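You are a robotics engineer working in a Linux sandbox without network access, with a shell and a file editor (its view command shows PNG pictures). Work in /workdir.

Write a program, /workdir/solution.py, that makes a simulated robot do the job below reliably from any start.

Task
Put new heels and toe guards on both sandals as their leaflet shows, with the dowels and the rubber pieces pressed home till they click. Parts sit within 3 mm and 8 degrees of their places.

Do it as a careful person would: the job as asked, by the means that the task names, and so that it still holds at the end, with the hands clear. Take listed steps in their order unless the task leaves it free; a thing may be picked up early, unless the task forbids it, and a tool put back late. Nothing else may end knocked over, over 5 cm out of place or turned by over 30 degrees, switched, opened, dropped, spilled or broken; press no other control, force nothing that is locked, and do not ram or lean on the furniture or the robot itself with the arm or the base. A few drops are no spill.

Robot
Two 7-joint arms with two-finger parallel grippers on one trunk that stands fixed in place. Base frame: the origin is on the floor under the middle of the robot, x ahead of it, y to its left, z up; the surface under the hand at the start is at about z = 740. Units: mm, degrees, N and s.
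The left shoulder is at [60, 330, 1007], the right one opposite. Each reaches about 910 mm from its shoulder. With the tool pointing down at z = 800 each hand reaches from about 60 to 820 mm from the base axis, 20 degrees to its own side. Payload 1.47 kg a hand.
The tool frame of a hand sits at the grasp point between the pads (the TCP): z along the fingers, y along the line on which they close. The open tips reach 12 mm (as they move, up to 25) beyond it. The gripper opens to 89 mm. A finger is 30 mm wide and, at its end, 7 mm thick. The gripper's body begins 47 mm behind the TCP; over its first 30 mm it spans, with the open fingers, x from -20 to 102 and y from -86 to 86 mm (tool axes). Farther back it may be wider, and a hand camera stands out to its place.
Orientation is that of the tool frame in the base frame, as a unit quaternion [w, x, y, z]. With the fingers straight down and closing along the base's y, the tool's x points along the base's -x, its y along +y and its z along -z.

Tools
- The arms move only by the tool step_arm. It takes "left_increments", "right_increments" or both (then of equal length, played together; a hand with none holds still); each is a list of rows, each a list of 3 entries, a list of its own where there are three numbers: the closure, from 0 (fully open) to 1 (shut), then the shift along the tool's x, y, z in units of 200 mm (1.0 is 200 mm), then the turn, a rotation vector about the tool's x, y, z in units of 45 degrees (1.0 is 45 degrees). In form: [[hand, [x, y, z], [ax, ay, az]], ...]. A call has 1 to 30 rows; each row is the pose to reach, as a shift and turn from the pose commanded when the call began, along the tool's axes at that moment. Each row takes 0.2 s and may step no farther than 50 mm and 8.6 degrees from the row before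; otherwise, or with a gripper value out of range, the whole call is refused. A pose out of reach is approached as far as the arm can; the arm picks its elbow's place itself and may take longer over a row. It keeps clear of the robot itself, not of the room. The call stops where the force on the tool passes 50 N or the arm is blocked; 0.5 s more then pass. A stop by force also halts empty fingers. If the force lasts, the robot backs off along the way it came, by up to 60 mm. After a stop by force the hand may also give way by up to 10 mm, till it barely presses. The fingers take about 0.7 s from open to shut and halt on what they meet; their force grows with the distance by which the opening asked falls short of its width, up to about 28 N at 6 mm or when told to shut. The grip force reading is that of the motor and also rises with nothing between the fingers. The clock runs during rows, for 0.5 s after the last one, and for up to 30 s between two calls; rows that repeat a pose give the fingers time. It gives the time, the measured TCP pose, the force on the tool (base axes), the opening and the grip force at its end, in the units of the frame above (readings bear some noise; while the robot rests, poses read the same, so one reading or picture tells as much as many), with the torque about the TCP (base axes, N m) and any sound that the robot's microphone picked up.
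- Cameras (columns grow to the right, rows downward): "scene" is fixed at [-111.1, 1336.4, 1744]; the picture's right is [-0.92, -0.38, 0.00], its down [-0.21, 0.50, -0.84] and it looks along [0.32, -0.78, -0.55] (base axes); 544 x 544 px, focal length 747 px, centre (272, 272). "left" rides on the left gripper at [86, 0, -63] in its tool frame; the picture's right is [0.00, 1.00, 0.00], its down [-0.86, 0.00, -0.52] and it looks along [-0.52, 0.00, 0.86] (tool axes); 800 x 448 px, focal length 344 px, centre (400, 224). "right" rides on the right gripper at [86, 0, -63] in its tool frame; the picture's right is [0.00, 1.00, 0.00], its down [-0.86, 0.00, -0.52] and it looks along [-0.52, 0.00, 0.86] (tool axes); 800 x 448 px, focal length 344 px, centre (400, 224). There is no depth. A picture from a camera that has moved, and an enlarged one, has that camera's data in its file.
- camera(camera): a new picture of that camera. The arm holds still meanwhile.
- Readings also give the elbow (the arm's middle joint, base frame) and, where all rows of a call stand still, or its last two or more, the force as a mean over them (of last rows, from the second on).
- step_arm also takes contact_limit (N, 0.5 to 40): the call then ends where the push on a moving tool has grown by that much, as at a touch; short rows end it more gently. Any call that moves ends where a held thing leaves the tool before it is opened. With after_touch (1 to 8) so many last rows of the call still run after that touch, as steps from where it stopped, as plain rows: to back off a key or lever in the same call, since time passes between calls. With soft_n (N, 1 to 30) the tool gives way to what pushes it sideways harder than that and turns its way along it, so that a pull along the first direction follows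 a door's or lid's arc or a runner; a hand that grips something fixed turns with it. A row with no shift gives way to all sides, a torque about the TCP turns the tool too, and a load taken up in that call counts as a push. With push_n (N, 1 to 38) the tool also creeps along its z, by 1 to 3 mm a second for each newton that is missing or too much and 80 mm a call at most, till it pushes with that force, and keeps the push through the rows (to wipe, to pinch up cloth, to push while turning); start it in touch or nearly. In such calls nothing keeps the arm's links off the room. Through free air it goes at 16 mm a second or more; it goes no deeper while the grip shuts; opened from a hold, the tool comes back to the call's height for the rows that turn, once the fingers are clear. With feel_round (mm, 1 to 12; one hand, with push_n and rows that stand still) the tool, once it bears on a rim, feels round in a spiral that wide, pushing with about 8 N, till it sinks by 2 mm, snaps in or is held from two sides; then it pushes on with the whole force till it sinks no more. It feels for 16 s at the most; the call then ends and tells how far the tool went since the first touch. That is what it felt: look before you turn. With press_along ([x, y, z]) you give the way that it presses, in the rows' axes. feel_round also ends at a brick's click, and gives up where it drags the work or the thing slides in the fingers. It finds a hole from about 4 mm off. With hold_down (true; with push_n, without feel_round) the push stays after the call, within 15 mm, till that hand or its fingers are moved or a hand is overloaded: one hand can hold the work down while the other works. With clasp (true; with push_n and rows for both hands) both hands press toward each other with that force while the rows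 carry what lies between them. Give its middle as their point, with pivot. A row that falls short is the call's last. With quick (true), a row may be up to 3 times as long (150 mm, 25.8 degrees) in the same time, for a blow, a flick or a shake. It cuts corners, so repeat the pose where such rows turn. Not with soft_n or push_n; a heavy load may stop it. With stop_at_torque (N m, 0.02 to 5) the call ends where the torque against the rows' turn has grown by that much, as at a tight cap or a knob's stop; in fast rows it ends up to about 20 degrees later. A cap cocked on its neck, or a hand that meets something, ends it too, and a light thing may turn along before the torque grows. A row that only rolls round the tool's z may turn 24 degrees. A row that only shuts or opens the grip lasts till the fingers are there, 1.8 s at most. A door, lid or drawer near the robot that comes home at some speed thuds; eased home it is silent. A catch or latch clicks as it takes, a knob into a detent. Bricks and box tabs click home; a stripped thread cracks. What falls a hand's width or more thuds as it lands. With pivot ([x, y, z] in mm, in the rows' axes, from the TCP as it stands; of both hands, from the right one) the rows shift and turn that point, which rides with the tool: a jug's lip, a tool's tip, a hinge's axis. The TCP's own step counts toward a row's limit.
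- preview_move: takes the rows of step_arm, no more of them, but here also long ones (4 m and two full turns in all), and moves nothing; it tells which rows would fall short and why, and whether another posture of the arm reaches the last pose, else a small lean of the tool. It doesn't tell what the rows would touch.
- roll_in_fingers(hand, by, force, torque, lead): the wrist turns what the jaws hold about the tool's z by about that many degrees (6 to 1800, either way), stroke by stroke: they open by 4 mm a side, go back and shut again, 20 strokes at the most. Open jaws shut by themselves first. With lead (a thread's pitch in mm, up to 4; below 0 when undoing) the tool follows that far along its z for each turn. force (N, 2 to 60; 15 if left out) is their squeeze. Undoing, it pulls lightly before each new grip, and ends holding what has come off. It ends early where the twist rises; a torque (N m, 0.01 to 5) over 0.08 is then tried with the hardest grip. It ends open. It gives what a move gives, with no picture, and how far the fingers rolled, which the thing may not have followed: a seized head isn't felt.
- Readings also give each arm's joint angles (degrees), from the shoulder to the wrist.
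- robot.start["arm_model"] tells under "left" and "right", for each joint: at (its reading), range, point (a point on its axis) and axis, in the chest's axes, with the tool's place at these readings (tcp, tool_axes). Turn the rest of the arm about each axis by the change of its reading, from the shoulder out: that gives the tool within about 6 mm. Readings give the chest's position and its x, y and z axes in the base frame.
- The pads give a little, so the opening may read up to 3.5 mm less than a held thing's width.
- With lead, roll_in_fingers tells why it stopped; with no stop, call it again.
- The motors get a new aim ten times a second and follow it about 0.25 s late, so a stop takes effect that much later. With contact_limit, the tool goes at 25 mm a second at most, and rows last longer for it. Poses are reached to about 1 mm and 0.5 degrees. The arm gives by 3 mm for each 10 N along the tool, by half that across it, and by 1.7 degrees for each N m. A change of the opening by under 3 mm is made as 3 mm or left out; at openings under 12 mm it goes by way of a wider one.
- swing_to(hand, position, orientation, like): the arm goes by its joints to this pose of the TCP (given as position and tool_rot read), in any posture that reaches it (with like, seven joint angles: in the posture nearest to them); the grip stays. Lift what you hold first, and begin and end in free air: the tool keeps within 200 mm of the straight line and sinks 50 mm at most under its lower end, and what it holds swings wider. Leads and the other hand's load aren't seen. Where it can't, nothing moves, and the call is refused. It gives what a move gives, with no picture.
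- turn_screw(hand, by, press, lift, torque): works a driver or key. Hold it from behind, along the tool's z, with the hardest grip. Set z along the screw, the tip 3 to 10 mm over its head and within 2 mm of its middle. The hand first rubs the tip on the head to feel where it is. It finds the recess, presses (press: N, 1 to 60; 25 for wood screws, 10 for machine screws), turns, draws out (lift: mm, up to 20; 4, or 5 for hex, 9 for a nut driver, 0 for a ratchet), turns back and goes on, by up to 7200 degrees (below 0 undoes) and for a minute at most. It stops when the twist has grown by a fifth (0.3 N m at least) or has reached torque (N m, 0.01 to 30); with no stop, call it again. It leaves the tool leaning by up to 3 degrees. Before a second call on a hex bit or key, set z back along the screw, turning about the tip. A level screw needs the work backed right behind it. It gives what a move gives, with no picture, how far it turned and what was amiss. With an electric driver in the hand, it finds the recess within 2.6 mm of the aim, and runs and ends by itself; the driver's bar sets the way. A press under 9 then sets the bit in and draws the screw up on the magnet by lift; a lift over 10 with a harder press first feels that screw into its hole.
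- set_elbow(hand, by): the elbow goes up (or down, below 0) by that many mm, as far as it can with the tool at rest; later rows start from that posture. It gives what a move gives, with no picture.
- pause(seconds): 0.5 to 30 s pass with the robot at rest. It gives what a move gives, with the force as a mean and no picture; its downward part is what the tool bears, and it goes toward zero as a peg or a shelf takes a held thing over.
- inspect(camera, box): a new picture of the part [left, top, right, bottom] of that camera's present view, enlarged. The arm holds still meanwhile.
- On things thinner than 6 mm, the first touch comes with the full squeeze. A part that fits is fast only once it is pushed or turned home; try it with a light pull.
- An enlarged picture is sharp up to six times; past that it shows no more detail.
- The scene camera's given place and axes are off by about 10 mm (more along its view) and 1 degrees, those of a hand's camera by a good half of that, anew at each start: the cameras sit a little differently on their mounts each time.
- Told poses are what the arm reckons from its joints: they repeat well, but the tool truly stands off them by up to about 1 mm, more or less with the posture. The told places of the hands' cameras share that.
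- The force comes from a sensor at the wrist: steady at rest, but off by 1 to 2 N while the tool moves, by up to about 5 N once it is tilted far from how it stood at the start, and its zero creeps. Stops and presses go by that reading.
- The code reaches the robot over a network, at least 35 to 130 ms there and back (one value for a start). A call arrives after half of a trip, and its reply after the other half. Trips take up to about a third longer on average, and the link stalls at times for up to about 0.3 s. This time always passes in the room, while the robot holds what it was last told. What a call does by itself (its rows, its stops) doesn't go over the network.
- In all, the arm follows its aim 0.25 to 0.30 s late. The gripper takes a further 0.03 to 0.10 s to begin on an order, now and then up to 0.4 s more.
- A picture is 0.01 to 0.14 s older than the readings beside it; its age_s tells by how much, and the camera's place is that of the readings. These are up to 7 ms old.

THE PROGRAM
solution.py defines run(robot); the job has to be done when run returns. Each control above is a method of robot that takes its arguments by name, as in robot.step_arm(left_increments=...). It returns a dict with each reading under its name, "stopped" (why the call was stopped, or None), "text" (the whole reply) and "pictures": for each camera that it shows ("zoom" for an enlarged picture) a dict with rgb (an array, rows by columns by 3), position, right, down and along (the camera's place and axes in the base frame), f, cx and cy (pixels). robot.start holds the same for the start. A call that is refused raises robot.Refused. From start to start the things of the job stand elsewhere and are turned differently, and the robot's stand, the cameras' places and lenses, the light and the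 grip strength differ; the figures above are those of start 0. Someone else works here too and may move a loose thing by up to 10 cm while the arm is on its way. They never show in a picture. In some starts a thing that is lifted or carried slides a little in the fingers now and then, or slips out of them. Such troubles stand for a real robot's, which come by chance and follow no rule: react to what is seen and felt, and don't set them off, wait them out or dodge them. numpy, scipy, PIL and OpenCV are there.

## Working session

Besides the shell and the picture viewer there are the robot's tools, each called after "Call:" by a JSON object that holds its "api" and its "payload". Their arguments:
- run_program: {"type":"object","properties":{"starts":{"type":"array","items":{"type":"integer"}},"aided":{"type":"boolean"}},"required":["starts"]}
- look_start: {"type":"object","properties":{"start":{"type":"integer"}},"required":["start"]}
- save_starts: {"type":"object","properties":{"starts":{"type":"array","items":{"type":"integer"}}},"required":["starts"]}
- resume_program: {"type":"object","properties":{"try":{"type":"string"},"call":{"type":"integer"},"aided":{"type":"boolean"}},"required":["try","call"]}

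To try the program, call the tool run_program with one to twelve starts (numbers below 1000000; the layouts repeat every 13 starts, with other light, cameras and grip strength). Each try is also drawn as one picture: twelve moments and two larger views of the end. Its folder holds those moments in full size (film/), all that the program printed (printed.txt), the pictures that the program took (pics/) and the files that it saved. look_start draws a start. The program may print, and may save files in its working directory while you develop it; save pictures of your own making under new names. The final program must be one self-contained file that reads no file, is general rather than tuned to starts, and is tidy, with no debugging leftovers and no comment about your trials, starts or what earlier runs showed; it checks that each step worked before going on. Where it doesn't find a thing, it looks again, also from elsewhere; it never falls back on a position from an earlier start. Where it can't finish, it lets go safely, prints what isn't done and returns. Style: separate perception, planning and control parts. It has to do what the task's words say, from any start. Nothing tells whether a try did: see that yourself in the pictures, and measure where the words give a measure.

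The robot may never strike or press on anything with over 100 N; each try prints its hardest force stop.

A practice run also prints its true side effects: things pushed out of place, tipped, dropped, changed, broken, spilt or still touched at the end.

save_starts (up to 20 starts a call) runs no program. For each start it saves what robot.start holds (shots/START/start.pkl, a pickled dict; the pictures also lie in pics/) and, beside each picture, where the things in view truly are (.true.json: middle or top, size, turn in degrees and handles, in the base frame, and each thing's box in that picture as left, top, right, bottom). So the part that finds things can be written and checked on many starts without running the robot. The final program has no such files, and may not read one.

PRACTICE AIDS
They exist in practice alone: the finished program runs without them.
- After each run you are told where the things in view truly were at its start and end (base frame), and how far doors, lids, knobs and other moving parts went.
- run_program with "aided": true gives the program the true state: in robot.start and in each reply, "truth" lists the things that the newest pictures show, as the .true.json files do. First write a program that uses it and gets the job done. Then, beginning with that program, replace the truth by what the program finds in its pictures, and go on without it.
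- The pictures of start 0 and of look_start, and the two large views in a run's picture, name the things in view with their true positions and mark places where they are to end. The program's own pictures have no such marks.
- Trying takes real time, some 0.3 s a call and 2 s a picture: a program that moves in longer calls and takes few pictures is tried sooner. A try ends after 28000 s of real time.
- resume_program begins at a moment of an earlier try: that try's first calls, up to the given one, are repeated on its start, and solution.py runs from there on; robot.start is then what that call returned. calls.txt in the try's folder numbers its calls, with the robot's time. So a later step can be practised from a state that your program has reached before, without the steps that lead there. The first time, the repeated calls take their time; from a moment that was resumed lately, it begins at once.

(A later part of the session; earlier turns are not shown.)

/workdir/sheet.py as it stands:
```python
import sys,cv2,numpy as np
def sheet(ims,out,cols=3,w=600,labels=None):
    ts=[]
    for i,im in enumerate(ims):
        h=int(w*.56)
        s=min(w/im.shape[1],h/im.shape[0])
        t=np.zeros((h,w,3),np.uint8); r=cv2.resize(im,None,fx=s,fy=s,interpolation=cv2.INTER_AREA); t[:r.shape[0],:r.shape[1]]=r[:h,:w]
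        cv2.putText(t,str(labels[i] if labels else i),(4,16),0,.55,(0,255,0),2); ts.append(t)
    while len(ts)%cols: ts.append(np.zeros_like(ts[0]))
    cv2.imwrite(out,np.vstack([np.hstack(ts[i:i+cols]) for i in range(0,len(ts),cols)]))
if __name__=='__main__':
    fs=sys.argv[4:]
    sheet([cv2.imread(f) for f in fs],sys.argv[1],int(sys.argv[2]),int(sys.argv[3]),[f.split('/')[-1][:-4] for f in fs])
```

```bash
cd /workdir && cat src/b_perception.py
```

```text
# =============================================================================
# Perception
# =============================================================================

Fit = namedtuple("Fit", "pose support")


class View:
    """A picture of a hand's camera, tied to the pose of the tool."""

    def __init__(self, picture, tcp, opening, mount):
        self.rgb = np.float32(picture["rgb"])
        self.focal = float(picture["f"])
        self.centre = np.array([picture["cx"], picture["cy"]], float) - 0.5
        axes = np.array([picture["right"], picture["down"], picture["along"]], float).T
        self.tool = shift(*tcp)
        self.tool[:3, :3] = Rotation.from_matrix(axes @ MOUNT[:3, :3].T).as_matrix()
        self.opening = opening
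        self.camera = self.tool @ mount
        self.screens = []
        self._field = None

    @property
    def eye(self):
        return self.camera[:3, 3]

    def project(self, points):
        rays = (np.asarray(points, float) - self.eye) @ self.camera[:3, :3]
        return self.centre + self.focal * rays[..., :2] / np.maximum(rays[..., 2:], 1.0)

    def pixel_size(self, point):
        return float(np.dot(point - self.eye, self.camera[:3, 2])) / self.focal

    def shows(self, points, margin=3.0):
        """Which points lie in the picture and are hidden neither by the fingers nor by the screens."""
        pixels = self.project(points)
        shown = np.all((pixels > margin) & (pixels < np.array(self.rgb.shape[1::-1]) - 1 - margin), axis=-1)
        to_tool = inverse(self.tool)
        eye = carry(to_tool, self.eye)
        rays = carry(to_tool, points) - eye
        rays[np.abs(rays) < 1e-6] = 1e-6
        for bounds in finger_boxes(self.opening + 1.0):
            cuts = (np.reshape(bounds, (3, 2)) - eye[:, None]) / rays[..., None]
            enter, leave = cuts.min(-1).max(-1), cuts.max(-1).min(-1)
            shown &= ~((enter < leave) & (enter < 0.99))
        for solid in self.screens:
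            shown[shown] = ~solid.hides(self.eye, points[shown])
        return shown

    def behind(self, screens):
        """The same view, with the knowledge that these solids may stand in the way."""
        view = copy(self)
        view.screens = list(screens)
        return view

    def colours(self, points):
        return sample(self.rgb, self.project(points))

    @property
    def field(self):
        if self._field is None:
            self._field = cv2.GaussianBlur(edge_field(self.rgb), (0, 0), 1.5)
        return self._field


def sample(image, pixels):
    """The image at pixel places of any array shape."""
    pixels = np.float32(pixels)
    flat = pixels.reshape(-1, 2)
    rows = np.resize(flat, (len(flat) // 1024 + 1, 1024, 2))
    values = cv2.remap(image, rows, None, cv2.INTER_LINEAR, borderMode=cv2.BORDER_REPLICATE)
    return values.reshape(-1, *image.shape[2:])[:len(flat)].reshape(*pixels.shape[:-1], *image.shape[2:])


def edge_field(rgb):
    """Sharp edges as unit vectors of twice their angle, whatever their contrast; soft shadows drop out."""
    levels = cv2.GaussianBlur(np.log(rgb + 16.0), (0, 0), 0.9)
    slopes = [cv2.Sobel(levels, cv2.CV_32F, dx, 1 - dx, scale=0.125) for dx in (1, 0)]
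    gx, gy = [slope - 0.8 * cv2.GaussianBlur(slope, (0, 0), 3.0) for slope in slopes]
    power = (gx * gx + gy * gy).sum(2)
    peak = cv2.dilate(power, np.ones((5, 5), np.uint8))
    field = np.dstack([(gx * gx - gy * gy).sum(2), (2 * gx * gy).sum(2)])
    return field / (peak + 0.012 ** 2)[..., None]


def plane_field(view, plane):
    """The edge field of the picture as it falls on a grid of points in space."""
    pixels = view.project(plane)
    step = np.median(np.linalg.norm(np.diff(pixels, axis=0), axis=-1))
    smooth = cv2.GaussianBlur(view.rgb, (0, 0), 0.4 * step) if step > 1.3 else view.rgb
    return edge_field(sample(smooth, pixels)) * view.shows(plane)[..., None]


def scan_plane(view, shape, z, area, yaws, cell=1.0):
    """How well the shape's upper face, level at height z, matches at each place of the area and each yaw.

    The area is (x0, x1, y0, y1). Returns the scores [yaw, y, x] with the x and y of the grid.
    """
    points = np.vstack([p for p, _, normal in shape.lines if normal[2] > 0])[:, :2]
    directions = np.vstack([d for _, d, normal in shape.lines if normal[2] > 0])
    border = int(np.linalg.norm(points, axis=1).max() / cell) + 3
    xs = np.arange(area[0] - border * cell, area[1] + border * cell, cell)
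    ys = np.arange(area[2] - border * cell, area[3] + border * cell, cell)
    plane = np.dstack([*np.meshgrid(xs, ys), np.full((len(ys), len(xs)), z)])
    field = cv2.GaussianBlur(plane_field(view, plane), (0, 0), 1.0)
    size = [fft.next_fast_len(n) for n in field.shape[:2]]
    spectrum = fft.fft2(np.complex64(field[..., 0] + 1j * field[..., 1]), size)
    scores = []
    for yaw in yaws:
        spin = np.exp(1j * np.radians(yaw))
        spots = (points[:, 0] + 1j * points[:, 1]) * spin / cell
        kernel = np.zeros(size, np.complex64)
        np.add.at(kernel, (np.rint(spots.imag).astype(int), np.rint(spots.real).astype(int)),
                  -((directions[:, 0] + 1j * directions[:, 1]) * spin) ** 2 / len(points))
        match = fft.ifft2(spectrum * np.conj(fft.fft2(kernel))).real
        scores.append(match[border:len(ys) - border, border:len(xs) - border])
    return np.array(scores), xs[border:-border], ys[border:-border]


def best_matches(scores, xs, ys, yaws, count, apart):
    """The highest peaks of a scan as (x, y, yaw, score)."""
    best = scores.max(0)
    window = 2 * int(apart / (xs[1] - xs[0])) + 1
    rows, columns = np.nonzero((best == ndimage.maximum_filter(best, window)) & (best > 0.05))
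    order = np.argsort(-best[rows, columns])[:count]
    return [(xs[j], ys[i], yaws[scores[:, i, j].argmax()], best[i, j]) for i, j in zip(rows[order], columns[order])]


def match_poses(view, shape, poses):
    """How well the shape's edges match at each of many poses, all of which show it from much the same side."""
    poses = np.array(poses)
    points, directions = shape.edges(carry(inverse(poses[len(poses) // 2]), view.eye))
    turns = poses[:, :3, :3].transpose(0, 2, 1)
    world = points @ turns + poses[:, None, :3, 3]
    pixels = view.project(world)
    dx, dy = np.moveaxis(view.project(world + 0.1 * directions @ turns) - pixels, -1, 0)
    field = sample(view.field, pixels)
    agreement = (field[..., 0] * (dy * dy - dx * dx) - field[..., 1] * 2 * dx * dy) / (dx * dx + dy * dy + 1e-12)
    return (agreement * view.shows(world)).mean(1)


def edge_offsets(view, pixels, normals, reach, spread):
    """For each pixel, how far along its normal the likeliest edge lies, and how sure that is."""
    steps = np.arange(-np.ceil(reach) - 2, np.ceil(reach) + 2.1, 0.5)
    tangents = normals[:, ::-1] * (1, -1)
    line = pixels[:, None] + steps[:, None] * normals[:, None]
    profile = sum(sample(view.rgb, line + side * tangents[:, None]) for side in (-1.5, -0.5, 0.5, 1.5)) / 4
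    slope = 2 * ndimage.gaussian_filter1d(profile, 1.6, axis=1, order=1)
    contrast = np.linalg.norm(slope, axis=2)
    strength = contrast / (ndimage.uniform_filter1d(profile.mean(2), 7, axis=1) + 25.0)
    middle = contrast[:, 1:-1]
    peaks = (middle >= contrast[:, :-2]) & (middle > contrast[:, 2:])
    bend = np.minimum(contrast[:, :-2] - 2 * middle + contrast[:, 2:], -1e-6)
    places = steps[1:-1] + 0.25 * np.clip((contrast[:, :-2] - contrast[:, 2:]) / bend, -1, 1)
    strength = strength[:, 1:-1]
    sureness = peaks * strength ** 2 / (strength ** 2 + 0.02 ** 2) * np.exp(-0.5 * (places / spread) ** 2)
    rows, choice = np.arange(len(pixels)), (sureness * strength ** 0.3).argmax(1)
    return places[rows, choice], sureness[rows, choice]


def visible_edges(view, shape, pose):
    """The shape's edge points that show in the view (own axes), their pixels and their normals there."""
    points, directions = shape.edges(carry(inverse(pose), view.eye))
    world = carry(pose, points)
    shown = view.shows(world)
    pixels = view.project(world[shown])
    tangents = view.project(carry(pose, points[shown] + 0.1 * directions[shown])) - pixels
    normals = tangents[:, ::-1] * (1, -1) / (np.linalg.norm(tangents, axis=1, keepdims=True) + 1e-9)
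    return points[shown], pixels, normals, shown.mean()


def edge_weight(views, kind, pose):
    """Of two fits with like support, the one that accounts for more edges is the better."""
    return sum(len(visible_edges(view, kind.shape, pose)[0]) for view in views) ** 0.4


def fit_shape(views, shape, pose, freedom, reach=3.0, axes=None):
    """Moves the shape onto the edges of one view or of several.

    freedom tells how far it is likely to be off along and about each of the axes, which are its own if none
    are given. The support is the share of its edges that the pictures bear out.
    """
    def moved(by):
        return axes @ offset(by) @ within

    views = views if isinstance(views, list) else [views]
    axes = pose if axes is None else axes
    within = inverse(axes) @ pose
    freedom = np.asarray(freedom, float)
    free = np.nonzero(freedom)[0]
    change = np.zeros(6)
    for progress in (0.0, 0.2, 0.4, 0.6, 0.8, 1.0, 1.0, 1.0):
        normal, pull, supports = np.diag(freedom[free] ** -2.0), -change[free] / freedom[free] ** 2, []
        for view in views:
            size = view.pixel_size(carry(pose, shape.middle))
            points, pixels, normals, share = visible_edges(view, shape, moved(change))
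            if size <= 0 or share < 0.3:
                continue
            finest = max(0.25 / size, 0.8)
            spread = finest ** progress * max(reach / size, finest) ** (1 - progress)
            places, sureness = edge_offsets(view, pixels, normals, 2 * spread, spread)
            supports.append(sureness.mean() * min(1.0, share / 0.6))
            nudged = [view.project(carry(moved(change + 0.01 * np.eye(6)[k]), points)) for k in free]
            slopes = np.stack([((other - pixels) * normals).sum(1) / 0.01 for other in nudged], 1)
            weights = sureness / (1.5 * spread) ** 2
            normal += slopes.T @ (weights[:, None] * slopes)
            pull += slopes.T @ (weights * places)
        if not supports:
            return Fit(pose, 0.0)
        change[free] += np.linalg.solve(normal, pull)
    return Fit(moved(change), float(np.mean(supports)))


def find_stand(view, table_z):
    """The stand's pose from the two heel seats, which lie side by side; None if they do not show."""
    z = table_z + SEAT_HEIGHT
    yaws = np.arange(-40, 41, 4.0)
    scores, xs, ys = scan_plane(view, SEAT, z, (150, 750, -400, 400), yaws, cell=1.25)
    for k, yaw in enumerate(yaws):
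        loose = ndimage.maximum_filter(scores[k], 5)
        across = np.array([np.cos(np.radians(yaw)), -np.sin(np.radians(yaw))]) * SANDAL_Y[0] / 1.25
        scores[k] = np.minimum(*[ndimage.shift(loose, side * across, order=1) for side in (1, -1)])
    for x, y, yaw, _ in best_matches(scores, xs, ys, yaws, 3, 20.0):
        fit = fit_shape(view, HOLES, shift(x, y, z) @ turn(z=yaw), (4, 4, 6, 0, 0, 3), reach=3.0)
        if fit.support > 0.5:
            return fit.pose
    return None


def find_holes(view, stand, leeway):
    """The pixels of those heel holes that show clearly, by their numbers."""
    yaws = [yaw_of(stand)]
    sight = place_of(stand) - view.eye
    matches = []
    for scale in np.arange(0.86, 1.15, 0.02):
        x, y, z = view.eye + scale * sight
        scan = scan_plane(view, HOLES, z, (x - leeway, x + leeway, y - leeway, y + leeway), yaws)
        matches += [(score, x, y, z) for x, y, _, score in best_matches(*scan, yaws, 1, leeway)]
    if not matches:
        return {}
    row = fit_shape(view, HOLES, placed_at(stand, max(matches)[1:]), (3, 3, 6, 2, 0, 2), reach=2.5).pose
    found = {}
    for number, place in enumerate(HOLE_PLACES):
        hole = fit_shape(view, HOLE, row @ shift(*place), (1, 1, 0, 0, 0, 0), reach=0.8)
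        if hole.support > 0.65 and view.shows(carry(hole.pose, HOLE.corners)).all():
            found[number] = view.project(place_of(hole.pose))
    return found if len(found) >= 3 else {}


def calibrate(sightings, stand):
    """The camera's true mount and the stand's pose that best explain the holes seen from many sides.

    Returns them with the remaining misfit in mm.
    """
    def unpack(values):
        return MOUNT @ offset(values[:6]), stand @ shift(*values[6:9]) @ turn(z=values[9])

    def misfits(values):
        mount, pose = unpack(values)
        errors = []
        for view, holes in sightings:
            view.camera = view.tool @ mount
            for number, pixel in holes.items():
                point = carry(pose, HOLE_PLACES[number])
                errors.extend((view.project(point) - pixel) * view.pixel_size(point))
        return np.r_[errors, 0.25 * values / (8, 8, 12, 0.8, 0.8, 0.8, 15, 15, 15, 5)]

    result = least_squares(misfits, np.zeros(10), loss="soft_l1", f_scale=0.3)
    return (*unpack(result.x), float(np.sqrt(np.mean(misfits(result.x)[:-10] ** 2))))



def find_leaflet(views, stand):
    """The middle of the foot of the leaflet, which leans behind the stand."""
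    poses = [stand @ shift(x, y, -SEAT_HEIGHT) @ turn(z=yaw)
             for x in range(210, 312, 4) for y in range(-120, 121, 4) for yaw in (-4, -2, 0, 2, 4)]
    return poses[int(np.argmax(sum(match_poses(view, LEAFLET, poses) for view in views)))]


def is_blue(colours):
    return colours[..., 2] > 1.15 * colours[..., 0] + 10


def find_tape(view, stand):
    """The y, on the stand's axes, of the blue tape beyond which someone else works; None if there is none."""
    ys = np.arange(150.0, 400.0, 2.0)
    points = carry(stand, np.dstack([*np.meshgrid(np.arange(-150.0, 200.0, 10.0), ys), np.full((len(ys), 35), -SEAT_HEIGHT)]))
    blue = (is_blue(view.colours(points)) & view.shows(points)).mean(1) > 0.5
    return float(np.median(ys[blue])) if blue.any() else None


def tint_of(view, kind, pose):
    """The colour of a part against what lies round it."""
    corners = kind.shape.corners
    rim, directions = along_line(corners[corners[:, 2] == kind.height], 3.0)
    spokes, outward = rim - rim.mean(0), np.cross(directions, (0, 0, 1))
    outward *= np.sign((outward * spokes).sum(1, keepdims=True))
    inside = carry(pose, rim.mean(0) + 0.8 * spokes)
    around = at_height(carry(pose, rim + 18.0 * outward)[:, :2], carry(pose, corners)[:, 2].min())
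    inside, around = view.colours(inside[view.shows(inside)]), view.colours(around[view.shows(around)])
    around = around[~is_blue(around)]
    if min(len(inside), len(around)) < 5:
        return np.full(3, np.inf)
    red, green, blue = np.log((np.median(inside, 0) + 8) / (np.median(around, 0) + 8))
    return np.array([red - green, green - blue, (red + green + blue) / 3])


def has_colour(view, kind, pose):
    tint = tint_of(view, kind, pose)
    odds = {other.name: np.linalg.norm((tint - other.tint) / (0.1, 0.12, 0.45)) for other in FLAT_KINDS + (kind,)}
    return odds[kind.name] < 3.5 and odds[kind.name] == min(odds.values())


def best_fit(view, shape, poses, freedom, reach):
    return max((fit_shape(view, shape, pose, freedom, reach) for pose in poses), key=lambda fit: fit.support)


def refit_loose(view, kind, pose):
    """The fit of a part that lies on the table near the pose; shadows along its rim may mislead a single try."""
    starts = [shift(x, y) @ pose for x, y in ((0, 0), (2, 0), (-2, 0), (0, 2), (0, -2))]
    return best_fit(view, kind.shape, starts, (3, 3, 0, 0, 0, 5), reach=2.0)


def fit_either_way(view, kind, pose):
    """The fit of a part on the table near the pose; it lies upside down if that explains the edges better."""
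    upright = refit_loose(view, kind, pose)
    flipped = refit_loose(view, kind, turned_over(kind, upright.pose))
    weights = [fit.support * edge_weight([view], kind, fit.pose) for fit in (upright, flipped)]
    return flipped if weights[1] > 1.03 * weights[0] else upright


def find_loose(view, kind, table_z, area, screens):
    """Fits of the parts of this kind that lie right side up in the area, the best first."""
    yaws = np.arange(0.0, 180.0, 2.5) if kind is RACK else np.arange(0.0, 360.0, 7.5)
    scan = scan_plane(view, kind.shape, table_z + kind.height, area, yaws, cell=1.25)
    view = view.behind(screens)
    fits = []
    for x, y, yaw, _ in best_matches(*scan, yaws, 8, 12.0):
        fit = fit_shape(view, kind.shape, shift(x, y, table_z) @ turn(z=yaw), (3, 3, 0, 0, 0, 5), reach=2.5)
        if fit.support > 0.45 and has_colour(view, kind, fit.pose):
            fits.append(refit_loose(view, kind, fit.pose))
    fits = sorted((fit for fit in fits if fit.support > 0.7), key=lambda fit: -fit.support)
    return [fit for k, fit in enumerate(fits) if all(gap(fit.pose, other.pose) > 25 for other in fits[:k])]


def fit_standing_dowel(view, pose, hidden, leeway):
    """The fit of a dowel whose foot is hidden in a hole at the pose and whose top may lean by so many mm."""
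    shape, lean = dowel_shape(hidden), np.degrees(leeway / DOWEL_LENGTH)
    poses = [pose @ turn(x, y) for x, y in product(np.linspace(-lean, lean, 9), repeat=2)]
    start = poses[int(match_poses(view, shape, poses).argmax())]
    return fit_shape(view, shape, start, (0.5, 0.5, 0.5, 2, 2, 0), reach=1.0)


def find_dowels(view, rack):
    """The dowels that stand in the rack."""
    slots = [rack @ shift(x, 0, RACK_FLOOR) for x in RACK_SLOTS]
    return [fit_standing_dowel(view, slot, RACK.height - RACK_FLOOR, 3.0) for slot in slots]


def fit_held(view, kind, held):
    """The pose, in the tool's axes, of the part in the fingers; it may have slid or turned between the pads."""
    width = np.ptp(carry(held, kind.shape.corners)[:, 1])
    squash = min(view.opening / width, 1.0) if kind in RUBBER_KINDS else 1.0
    hand = view.tool @ np.diag([1.0, squash, 1.0, 1.0])
    if kind is DOWEL:  # the pads hide its sides
        view = copy(view)
        view.opening -= 2.5
    pads = shift(z=finger_reach(view.opening) - 5.0)
    slides = np.array(list(product(np.arange(-12.0, 12.1, 1.5), np.arange(-16.5, 16.6, 1.5))))
    peaks = []
    for angle in np.arange(-27.0, 27.1, 3.0):
        turned = pads @ turn(y=angle) @ inverse(pads) @ held
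        poses = [hand @ shift(x, 0, z) @ turned for x, z in slides]
        scores = match_poses(view, kind.shape, poses) - 0.004 * np.abs(slides[:, 0]) - 0.002 * abs(angle)
        peaks.append((scores.max(), poses[int(scores.argmax())]))
    spin = 0 if kind is DOWEL else 3
    unmoved = fit_shape(view, kind.shape, hand @ held, (1.5, 1.5, 0.5, 1, 1, spin), reach=2.5)
    starts = [pose for _, pose in sorted(peaks, key=lambda peak: -peak[0])[:5]]
    moved = best_fit(view, kind.shape, starts, (2, 2, 2, 3, 3, spin), reach=1.5)
    note("INHAND", _six(inverse(hand @ held) @ unmoved.pose), unmoved.support, _six(inverse(hand @ held) @ moved.pose), moved.support)
    fit = moved if moved.support > unmoved.support + 0.08 else unmoved
    return Fit(inverse(hand) @ fit.pose, fit.support)


def fit_hole(view, site):
    """The pose of a dowel in the heel hole that lies near the site."""
    mouth = shift(z=-DOWEL.site[1])
    fit = fit_shape(view, HOLE, site @ mouth, (2, 2, 0, 0, 0, 0), reach=2.0)
    return Fit(fit.pose @ inverse(mouth), fit.support)


def fit_pins(view, site):
    poses = [site @ shift(x, y) for x, y in product(np.arange(-5.0, 5.1), repeat=2)]
    start = poses[int(match_poses(view, PINS, poses).argmax())]
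    return fit_shape(view, PINS, start, (2, 2, 0, 0, 0, 1.5), reach=1.0)


def fit_on_site(view, kind, site):
    """The fit of a part that should sit at the site, but may stand proud of it."""
    if kind is DOWEL:
        return fit_standing_dowel(view, site, kind.entry, 5.0)
    poses = [site @ shift(x, y, z) @ turn(z=yaw) for z in np.arange(0.0, kind.entry + 0.1, 2.0)
             for x, y, yaw in product((-1.5, 0, 1.5), (-1.5, 0, 1.5), (-4, 0, 4))]
    starts = [site, poses[int(match_poses(view, kind.shape, poses).argmax())]]
    return best_fit(view, kind.shape, starts, (2, 2, 1.5, 2, 2, 4), reach=2.0)


def top_of(dowel):
    return carry(dowel, (0, 0, DOWEL_LENGTH))


# ----- a part that has fallen may lie any way up

CELL, TILE, SPAN = 2.5, 8, 17  # mm to a cell; cells from its middle to the rim of a tile and of an outline


@lru_cache(maxsize=None)
def outline_bank(shape):
    """The shape's edges as they show from all sides: how it is turned in the camera's axes, and the patterns."""
    if shape is DOWEL.shape:
        sides = [turn(x=angle) for angle in (10, 20, 30, 42, 55, 70, 90)]
    else:
        rings = [(angle, int(round(18 * np.sin(np.radians(angle)))) or 1) for angle in range(0, 181, 18)]
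        sides = [turn(x=angle) @ turn(z=k * 360 / count) for angle, count in rings for k in range(count)]
    turns, rows, columns, values = [], [], [], []
    for side in sides:
        pose = shift(z=250.0) @ side @ shift(*-shape.middle)
        points, directions = [part[::2] for part in shape.edges(place_of(inverse(pose)))]
        here, there = [250.0 * (p[:, 0] + 1j * p[:, 1]) / p[:, 2] for p in (carry(pose, points), carry(pose, points + 0.1 * directions))]
        for angle in np.arange(0.0, 360.0, 12.0):
            spin = np.exp(1j * np.radians(angle))
            spots = here * spin / CELL + SPAN * (1 + 1j)
            pattern = -np.exp(2j * np.angle((there - here) * spin)) / (len(points) + 12)
            cells = np.int32(np.rint(spots.imag) * (2 * SPAN + 1) + np.rint(spots.real))
            columns += [cells, cells + (2 * SPAN + 1) ** 2]
            values += [pattern.real, pattern.imag]
            rows.append(np.full(2 * len(cells), len(turns)))
            turns.append(turn(z=angle) @ side)
    entries = np.float32(np.concatenate(values)), (np.concatenate(rows), np.concatenate(columns))
    return np.array(turns), sparse.csr_matrix(entries, (len(turns), 2 * (2 * SPAN + 1) ** 2))


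def likeness(view, kind, table_points):
    """A picture of how far each pixel may belong to a part of this kind, in light or shade."""
    shown = table_points[view.shows(table_points)]
    table = np.median(view.colours(shown) if len(shown) > 20 else view.rgb.reshape(-1, 3), 0)
    red, green, blue = np.moveaxis(np.log((cv2.GaussianBlur(view.rgb, (0, 0), 1.0) + 8) / (table + 8)), -1, 0)
    light = (red + green + blue) / 3 - kind.tint[2]
    warmth = np.clip(-0.1 * light, 0.0, 0.1)
    odds = (((red - green - kind.tint[0] - warmth) / 0.14) ** 2 + ((green - blue - kind.tint[1] - warmth) / 0.17) ** 2
            + (light / np.where(light > 0, 0.6, 1.5)) ** 2)
    return np.float32(1.0 / (1.0 + (odds / 1.8) ** 3))


def repose(kind, ups):
    """How likely a part comes to rest with these of its directions up: the lower its middle, the likelier."""
    corners = kind.shape.corners - kind.shape.middle
    return 1.0 - 0.007 * (-(ups @ corners.T).min(-1) - corners.max(0).min())


def scan_tile(view, kind, colour, middle, count):
    """The best matches, as (score, pose), of a part that lies in any way near the middle of a tile."""
    frame = shift(*middle) @ turn(*swing(view.camera[:3, 2], middle - view.eye)) @ placed_at(view.camera, (0, 0, 0))
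    ticks = np.arange(-2 * (TILE + SPAN), 2 * (TILE + SPAN) + 1) * CELL / 2
    plane = carry(frame, np.dstack([*np.meshgrid(ticks, ticks), np.zeros((len(ticks), len(ticks)))]))
    view = view.behind([])
    like = sample(colour, view.project(plane)) * view.shows(plane)
    core = cv2.GaussianBlur(like, (0, 0), 2.0 if kind is DOWEL else 4.0)[2 * SPAN:-2 * SPAN:2, 2 * SPAN:-2 * SPAN:2]
    rows, columns = np.nonzero(core > 0.45)
    if not len(rows):
        return []
    field = plane_field(view, plane) * cv2.dilate(like, np.ones((5, 5), np.uint8))[..., None]
    field = np.float32(cv2.GaussianBlur(field, (0, 0), 1.3)[::2, ::2])
    patches = np.lib.stride_tricks.sliding_window_view(field, (2 * SPAN + 1,) * 2, (0, 1))[rows, columns]
    turns, patterns = outline_bank(kind.shape)
    scores = patterns @ np.ascontiguousarray(patches.reshape(len(rows), -1).T)
    spots, best = scores.argmax(1), scores.max(1) * repose(kind, (frame @ turns)[:, 2, :3])
    matches = []
    for _ in range(count):
        k = best.argmax()
        x, y = CELL * (columns[spots[k]] - TILE), CELL * (rows[spots[k]] - TILE)
        matches.append((best[k], frame @ shift(x, y) @ turns[k] @ shift(*-kind.shape.middle)))
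        best[np.einsum("nij,ij->n", turns, turns[k]) > 2 + 2 * np.cos(np.radians(25.0))] = -1.0
    return matches


def credit(view, kind, colour, pose):
    """How well the picture bears a part out: by its edges, also those that run the rarest way, and by its colour."""
    points, pixels, normals, share = visible_edges(view, kind.shape, pose)
    if share < 0.3:
        return 0.0
    sureness = edge_offsets(view, pixels, normals, 2.0, 1.0)[1]
    weakest = linalg.eigvalsh(normals.T @ (sureness[:, None] * normals), normals.T @ normals + 0.5 * np.eye(2))[0]
    inside = carry(pose, np.vstack([kind.shape.middle + part * (points - kind.shape.middle) for part in (0.7, 0.85)]))
    hue = sample(colour, view.project(inside)).mean()
    return float(np.sqrt(max(sureness.mean() * weakest * hue, 0.0))) * min(1.0, share / 0.7)


def fit_freely(views, kind, pose, leeway, tilt=10.0):
    """The fit of a part that may be off in every way."""
    axes = shift(*carry(pose, kind.shape.middle))
    return fit_shape(views, kind.shape, pose, (leeway, leeway, leeway, tilt, tilt, 10), min(leeway, 3.0), axes)


def fit_level(views, kind, pose):
    """The fit of a part that rests on a level top, on one of its faces or on its side."""
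    axis, middle = pose[:3, 2], carry(pose, kind.shape.middle)
    on_side = abs(axis[2]) < 0.7
    level = leaned(pose, middle, axis * ((1, 1, 0) if on_side else (0, 0, 1)))
    axes = shift(*middle) @ turn(z=np.degrees(np.arctan2(axis[1], axis[0])))
    return fit_shape(views, kind.shape, level, (3, 3, 3, 10 if on_side else 0, 0, 10), 2.5, axes)


def spot_fallen(view, kind, tiles, table_points):
    """Fits of what may be a part of this kind on the tiles, however it lies; the best first."""
    colour = likeness(view, kind, table_points)
    tiles = tiles[view.shows(tiles + (0, 0, 12.0), -20.0)]
    matches = sorted((match for tile in tiles for match in scan_tile(view, kind, colour, tile, 2)), key=lambda match: -match[0])
    poses = [fit_freely(view, kind, pose, 5.0).pose for _, pose in matches[:60]]
    return sorted((Fit(pose, credit(view, kind, colour, pose) * repose(kind, pose[2, :3])) for pose in poses),
                  key=lambda fit: -fit.support)


def fit_fallen(views, kind, middle, table_points):
    """The fit of a part that lies in any way near the middle, from close views from two sides."""
    def judged(pose, favour=1.0):
        support = np.mean([credit(view, kind, colour, pose) for view, colour in zip(views, colours)])
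        return favour * support * edge_weight(views, kind, pose), Fit(pose, support)

    colours = [likeness(view, kind, table_points) for view in views]
    found = [(0.0, Fit(shift(*middle), 0.0))]
    for view, colour in zip(views, colours):
        ray = (middle - view.eye) / np.linalg.norm(middle - view.eye)
        for _, pose in scan_tile(view, kind, colour, middle, 10):
            pose = fit_freely(view, kind, pose, 3.0).pose
            poses = [shift(*depth * ray) @ pose for depth in np.arange(-30.0, 30.1, 2.0)]
            pose = poses[int(np.argmax(sum(match_poses(other, kind.shape, poses) for other in views if other is not view)))]
            found.append(judged(fit_freely(views, kind, pose, 4.0).pose))
    for _, fit in sorted(found, key=lambda item: -item[0])[:5]:
        for pose in (fit.pose, turned_over(kind, fit.pose)):
            found += [judged(fit_freely(views, kind, pose, 2.0).pose), judged(fit_level(views, kind, pose).pose, 1.06)]
    return max(found, key=lambda item: item[0])[1]
```

```bash
cd /workdir && cat nt.sh tr.sh vw.py off.py; ls runs | tail -20; ls runs/022_start1
```

```text
#!/bin/bash
grep -v '^   #' /workdir/runs/$1/trace.txt | grep -E "$2" | sed -e 's/np.float64//' -e 's/array//' -e 's/\(\.[0-9][0-9]\)[0-9]*/\1/g' -e 's/, / /g' | cut -c1-${3:-150}
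#!/bin/bash
# tr.sh run from to
awk -v a="#$2 " -v b="#$3 " 'index($0,a){f=1} f{print} index($0,b){exit}' /workdir/runs/$1/trace.txt | sed -e "s/'stopped in row \([0-9]*\).*force on the tool changed[^']*'/touch \1/" -e 's/np.float64//' -e 's/array//' -e 's/^ *//' -e "s/ {'camera.*//" | cut -c1-${4:-170}
"""vw.py run [caller-substring or indices] -> sheet of overlays in /tmp/o.png"""
from off import *
r=Run(sys.argv[1])
if len(sys.argv)==2:
    for i,v in enumerate(r.log['views']): print(i,v['picture']['n'],v['picture']['name'],v['caller'][-3:-1],end=' | ')
    sys.exit()
ids=[]
for a in sys.argv[2].split(','):
    ids+= [int(a)] if a.lstrip('-').isdigit() else [i for i,v in enumerate(r.log['views']) if a in v['caller']]
last=int(sys.argv[3]) if len(sys.argv)>3 else 3
cols=int(sys.argv[4]) if len(sys.argv)>4 else 2
ims=[r.overlay(i%r.n,last) if last else cv2.imread(r.file(i%r.n)) for i in ids]
sheet(ims,'/tmp/o.png',min(cols,len(ims)),800 if cols<=2 else 1600//cols,[str(i) for i in ids])
"""offline helpers"""
import pickle,glob,cv2,sys,numpy as np
sys.path.insert(0,'/workdir')
import prog as P
from sheet import sheet
np.set_printoptions(precision=2,suppress=True,linewidth=200)
class Run:
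    def __init__(s,d):
        s.d=d=glob.glob(f'/workdir/runs/{d}')[0]; s.log=pickle.load(open(d+'/log.pkl','rb'))
        fs=[f for f in glob.glob(d+'/pics/*.png') if not f.split('/')[-1].startswith('000')]
        fs.sort(key=lambda f:int(f.split('/')[-1].split('_')[0]))
        s.fs=fs[len(fs)-s.log['pictures']:]; s.n=len(s.log['views'])
    def file(s,i):
        p=s.log['views'][i]['picture']
        return s.fs[p['k']-1] if p['k'] else f"{s.d}/pics/000_{p['name']}.png"
    def view(s,i,mount=None):
        v=s.log['views'][i]; p=dict(v['picture'],rgb=cv2.imread(s.file(i))[...,::-1])
        w=P.View(p,v['tcp'],v['opening'],v['mount'] if mount is None else mount); w.truth=v['truth']; w.call=p['n']; w.caller=v['caller']
        return w
    def overlay(s,i,last=4,minsup=0):
        im=cv2.imread(s.file(i)); fits=[f for f in s.log['fits'] if f['view']==i and f['support']>=minsup][-last:]
        for f in fits:
            c=(0,255,0) if f['support']>.5 else (0,0,255)
            dots(im,f['px'],c)
            if len(f['px']): cv2.putText(im,'%.2f'%f['support'],tuple(int(x) for x in f['px'].min(0)),0,.5,c,1)
        return im
def dots(im,px,c=(0,255,0)):
    for u,v in px:
        if abs(u)<5000 and abs(v)<5000: cv2.circle(im,(int(round(u*8)),int(round(v*8))),7,c,-1,cv2.LINE_AA,3)
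def draw(im,view,shape,pose,c=(0,255,0)):
    w=P.carry(pose,shape.edges(P.carry(P.inverse(pose),view.eye))[0]); dots(im,view.project(w[view.shows(w)]),c)
def bgr(view): return np.ascontiguousarray(np.uint8(view.rgb[...,::-1]))
def six(p): return np.r_[P.place_of(p),P.rotation_vector(p)]
018_start5
018_start7
018_start8
018_start9
019_start1
019_start12
019_start3
019_start6
019_start7
020_start0
021_start0
021_start1
021_start10
021_start4
021_start6
021_start7
022_start0
022_start1
022_start10
022_start7
calls.txt
film
film.png
log.pkl
pics
printed.txt
solution.py
trace.txt
```

```bash
cd /workdir && ./nt.sh 022_start1 "DROP|LEAD|EXAMINE|TRUE|PLAN|HOLD|HANDOVER|LAY|TROUBLE|CHECKPOINT|INSPECT|END|UNSURE|BLOCKED|PRESS" 140; cat runs/022_start1/printed.txt | cut -c1-200
```

```text
CHECKPOINT 43
PLAN dowel left [344.55 -71.33 772.7] ((75.64) ([0. 0. 0.])) 10.0 0.0 False
DROP dowel 0.62 [442.9 14.3 946.0]
TROUBLE Slipped('it left the fingers')
CHECKPOINT 52
LEAD 0 0.86 [429.59 21.17 749.53]
EXAMINE dowel [429.59 21.17 749.53] [429.95 21.45 744.7] tilt 90.0 0.83 False
  TRUE [([430.0 21.0 745.0] 90)]
PLAN dowel left [356.34 -27.67 772.7] ((75.84) ([0. 0. 0.])) 10.0 0.0 False
END True -0.61 11.5
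INSPECT dowel [-0.06 -0.13 0.05 0.21 0.43 -0.0] 0.92
CHECKPOINT 88
PLAN dowel left [378.35 59.6 772.7] ((75.84) ([0. 0. 0.])) 10.0 0.0 False
END True -0.54 10.6
INSPECT dowel [-0.07 -0.11 0.07 0.26 0.37 -0.0] 0.9
CHECKPOINT 111
TROUBLE NotToBeHad('no dowel is to be seen where a hand can take it')
CHECKPOINT 111
LEAD 0 0.68 [431.69 19.53 753.22]
EXAMINE dowel [431.69 19.53 753.22] [429.48 21.3 744.7] tilt 90.0 0.83 False
  TRUE [([430.0 21.0 745.0] 90)]
PLAN dowel left [367.72 15.83 772.7] ((75.90) ([0. 0. 0.])) 10.0 0.0 False
END True 0.11 11.5
INSPECT dowel [0.15 -0.2 0.07 -0.61 -0.12 -0.0] 0.88
CHECKPOINT 150
TROUBLE NotToBeHad('no dowel is to be seen where a hand can take it')
CHECKPOINT 150
LEAD 0 0.68 [431.0 19.07 754.75]
EXAMINE dowel [431.0 19.07 754.75] [429.74 21.54 744.7] tilt 90.0 0.91 False
  TRUE [([430.0 21.0 745.0] 90)]
TROUBLE NotToBeHad('no dowel is to be seen where a hand can take it')
CHECKPOINT 164
LEAD 0 0.72 [429.89 21.19 742.47]
EXAMINE dowel [429.89 21.19 742.47] [429.58 21.26 744.7] tilt 90.0 0.91 False
  TRUE [([430.0 21.0 745.0] 90)]
TROUBLE NotToBeHad('no dowel is to be seen where a hand can take it')
CHECKPOINT 179
CHECKPOINT 182
PLAN heel lift left [409.54 157.37 743.7] ((69.57) ([0. 0. 0.])) 56.2 0.0 False
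DROP heel lift 0.67 [461.2 88.4 912.5]
TROUBLE Slipped('it left the fingers')
CHECKPOINT 191
LEAD 0 0.91 [434.98 147.78 742.46]
EXAMINE heel lift [434.98 147.78 742.46] [435.66 148.04 743.7] tilt 180.0 0.91 False
  TRUE [([436.0 148.0 744.0] 180)]
PLAN heel lift left [435.66 148.04 743.7] ((139.45) ([2.75e-04 1.91e-20 0.00e+00])) 64.1 4.31 True
HOLD [0.04 -0.25 0.13 -0.15 -0.23 -0.29] 0.88
HANDOVER left ((-53.26) ([-47.42 -75.90   0.        ])) (np.float64(167.89) array([-88.76 -11.46   0.        ])) 53.24 4.75
HOLD [-1.34 -0.18 -0.79 -0.4 0.32 0.42] 0.82
LAY [399.9 -214.93 740.02 0.0 -0.0 -179.98]
PLAN heel lift right [401.38 -214.93 744.02] ((-179.97) ([6.03e-26 3.34e-24 0.00e+00])) 53.24 2.41 False
END False -0.27 0.5
INSPECT heel lift [0.1 0.3 0.79 -0.49 0.33 -0.55] 0.81
CHECKPOINT 252
CHECKPOINT 252
PLAN heel block left [502.02 147.78 754.7] ((-82.13) ([0. 0. 0.])) 55.1 0.0 False
DROP heel block 0.51 [475.0 99.4 921.9]
TROUBLE Slipped('it left the fingers')
CHECKPOINT 261
LEAD 0 0.59 [609.14 258.8 750.01]
EXAMINE heel block [609.14 258.8 750.01] [602.72 252.76 758.86] tilt 169.1 0.88 False
  TRUE [([603.0 253.0 759.0] 169)]
PLAN heel block left [602.72 252.76 758.86] ((102.08) ([-2.69e+00  7.62e-16  0.00e+00])) 55.1 1.02 True
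HOLD [-0.47 0.03 -0.1 -0.57 -0.48 0.01] 0.82
HANDOVER left ((-94.68) ([  7.27 -84.80   0.        ])) (np.float64(-175.22) array([-84.79   7.40   0.        ])) 52.2 3.03
HOLD [1.02 -0.14 -0.26 -0.05 -0.28 -0.11] 0.86
LAY [399.9 -214.93 740.02 -0.0 0.0 -179.98]
PLAN heel block right [401.35 -214.93 755.02] ((-89.97) ([5.59e-27 1.47e-27 0.00e+00])) 55.1 0.42 False
END False -0.24 0.3
INSPECT heel block [0.92 -0.01 -0.0 0.44 0.27 -0.21] 0.86
CHECKPOINT 317
CHECKPOINT 317
PLAN heel tip right [540.84 -199.1 744.7] ((75.41) ([0. 0. 0.])) 49.31 0.0 False
DROP heel tip 0.69 [485.1 -37.8 914.0]
TROUBLE Slipped('it left the fingers')
CHECKPOINT 325
LEAD 0 0.83 [663.73 -208.1 741.86]
EXAMINE heel tip [663.73 -208.1 741.86] [662.14 -206.46 745.02] tilt 0.0 0.94 False
  TRUE [([662.0 -207.0 745.0] 0)]
PLAN heel tip right [662.14 -206.46 745.02] ((-24.31) ([1.80e-25 1.78e-25 0.00e+00])) 49.31 0.0 False
END True 0.0 19.7
INSPECT heel tip [0.05 -0.07 0.31 0.05 -0.21 -0.01] 0.94
CHECKPOINT 361
CHECKPOINT 361
PLAN toe guard right [461.83 -231.4 745.02] ((84.32) ([1.40e-15 1.50e+01 0.00e+00])) 32.6 1.94 False
DROP toe guard 0.69 [594.6 -44.4 919.2]
TROUBLE Slipped('it left the fingers')
CHECKPOINT 371
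LEAD 0 0.45 [499.56 -32.48 756.93]
LEAD 0 0.45 [499.56 -32.48 756.93]
LEAD 1 0.45 [499.56 -32.48 756.93]
LEAD 1 0.45 [499.56 -32.48 756.93]
LEAD 2 0.45 [499.56 -32.48 756.93]
LEAD 2 0.45 [499.56 -32.48 756.93]
LEAD 3 0.45 [499.56 -32.48 756.93]
EXAMINE toe guard [499.56 -32.48 756.93] [497.08 -37.54 764.84] tilt 95.0 0.6 False
  TRUE [([498.0 -38.0 767.0] 85)]
PLAN toe guard left [426.74 -141.47 745.02] ((86.44) ([0. 0. 0.])) 32.6 1.88 False
END True 1.02 21.9
INSPECT toe guard [-0.2 -1.73 3.22 -1.47 1.52 0.07] 0.93
PRESS [653.74 50.34 886.47 127.28 -127.28 -0.0]
END False 1.23 40.1
CHECKPOINT 430
TROUBLE NotToBeHad('no toe guard is to be seen where a hand can take it')
CHECKPOINT 430
LEAD 0 0.37 [655.17 31.36 864.3]
LEAD 0 0.37 [655.17 31.36 864.3]
LEAD 1 0.37 [655.17 31.36 864.3]
LEAD 1 0.37 [655.17 31.36 864.3]
LEAD 2 0.37 [655.17 31.36 864.3]
LEAD 2 0.37 [655.17 31.36 864.3]
LEAD 3 0.37 [655.17 31.36 864.3]
LEAD 3 0.37 [655.17 31.36 864.3]
LEAD 4 0.37 [655.17 31.36 864.3]
EXAMINE toe guard [655.17 31.36 864.3] [659.46 50.06 862.2] tilt 0.0 0.9 False
  TRUE [([659.0 50.0 858.0] 0)]
PLAN toe guard left [659.46 50.06 862.2] ((30.06) ([2.86e-07 7.00e+00 0.00e+00])) 50.87 5.93 True
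HOLD [2.04 0.36 -4.8 0.89 -4.74 0.26] 0.79
LAY [549.63 155.23 739.7 0.0 0.0 90.06]
PLAN toe guard left [549.63 160.93 744.7] ((-179.94) ([3.19e-15 2.50e+01 0.00e+00])) 32.6 3.04 False
DROP toe guard 0.39 [588.9 63.9 919.8]
TROUBLE Slipped('it left the fingers')
CHECKPOINT 478
LEAD 0 0.78 [590.76 55.88 857.3]
EXAMINE toe guard [590.76 55.88 857.3] [590.77 55.87 857.8] tilt 9.36 0.89 False
  TRUE [([591.0 56.0 856.0] 9)]
PLAN toe guard left [590.77 55.87 857.8] ((160.07) ([-3.66e+00 -4.57e-17  0.00e+00])) 32.6 2.12 True
HOLD [0.67 0.65 -0.62 -1.17 0.05 0.12] 0.88
LAY [524.63 155.21 739.7 0.0 0.0 90.06]
PLAN toe guard left [524.63 160.91 744.7] ((-179.94) ([2.16e-15 2.00e+01 0.00e+00])) 32.6 2.36 False
END True 0.45 21.5
INSPECT toe guard [-0.33 -1.23 2.52 -1.98 -0.09 -0.07] 0.9
PRESS [653.86 -69.66 886.47 127.28 127.28 0.0]
END False 0.53 40.2
dowel on the left sandal: it left the fingers
dowel on the right sandal: no dowel is to be seen where a hand can take it
dowel on the right sandal: no dowel is to be seen where a hand can take it
dowel on the right sandal: no dowel is to be seen where a hand can take it
dowel on the right sandal: no dowel is to be seen where a hand can take it
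heel lift on the left sandal: it left the fingers
heel block on the left sandal: it left the fingers
heel tip on the left sandal: it left the fingers
toe guard on the left sandal: it left the fingers
toe guard on the right sandal: no toe guard is to be seen where a hand can take it
toe guard on the right sandal: it left the fingers
Not done: dowel on the right sandal, heel lift on the right sandal, heel block on the right sandal, heel tip on the right sandal
calls 550 real 953
```

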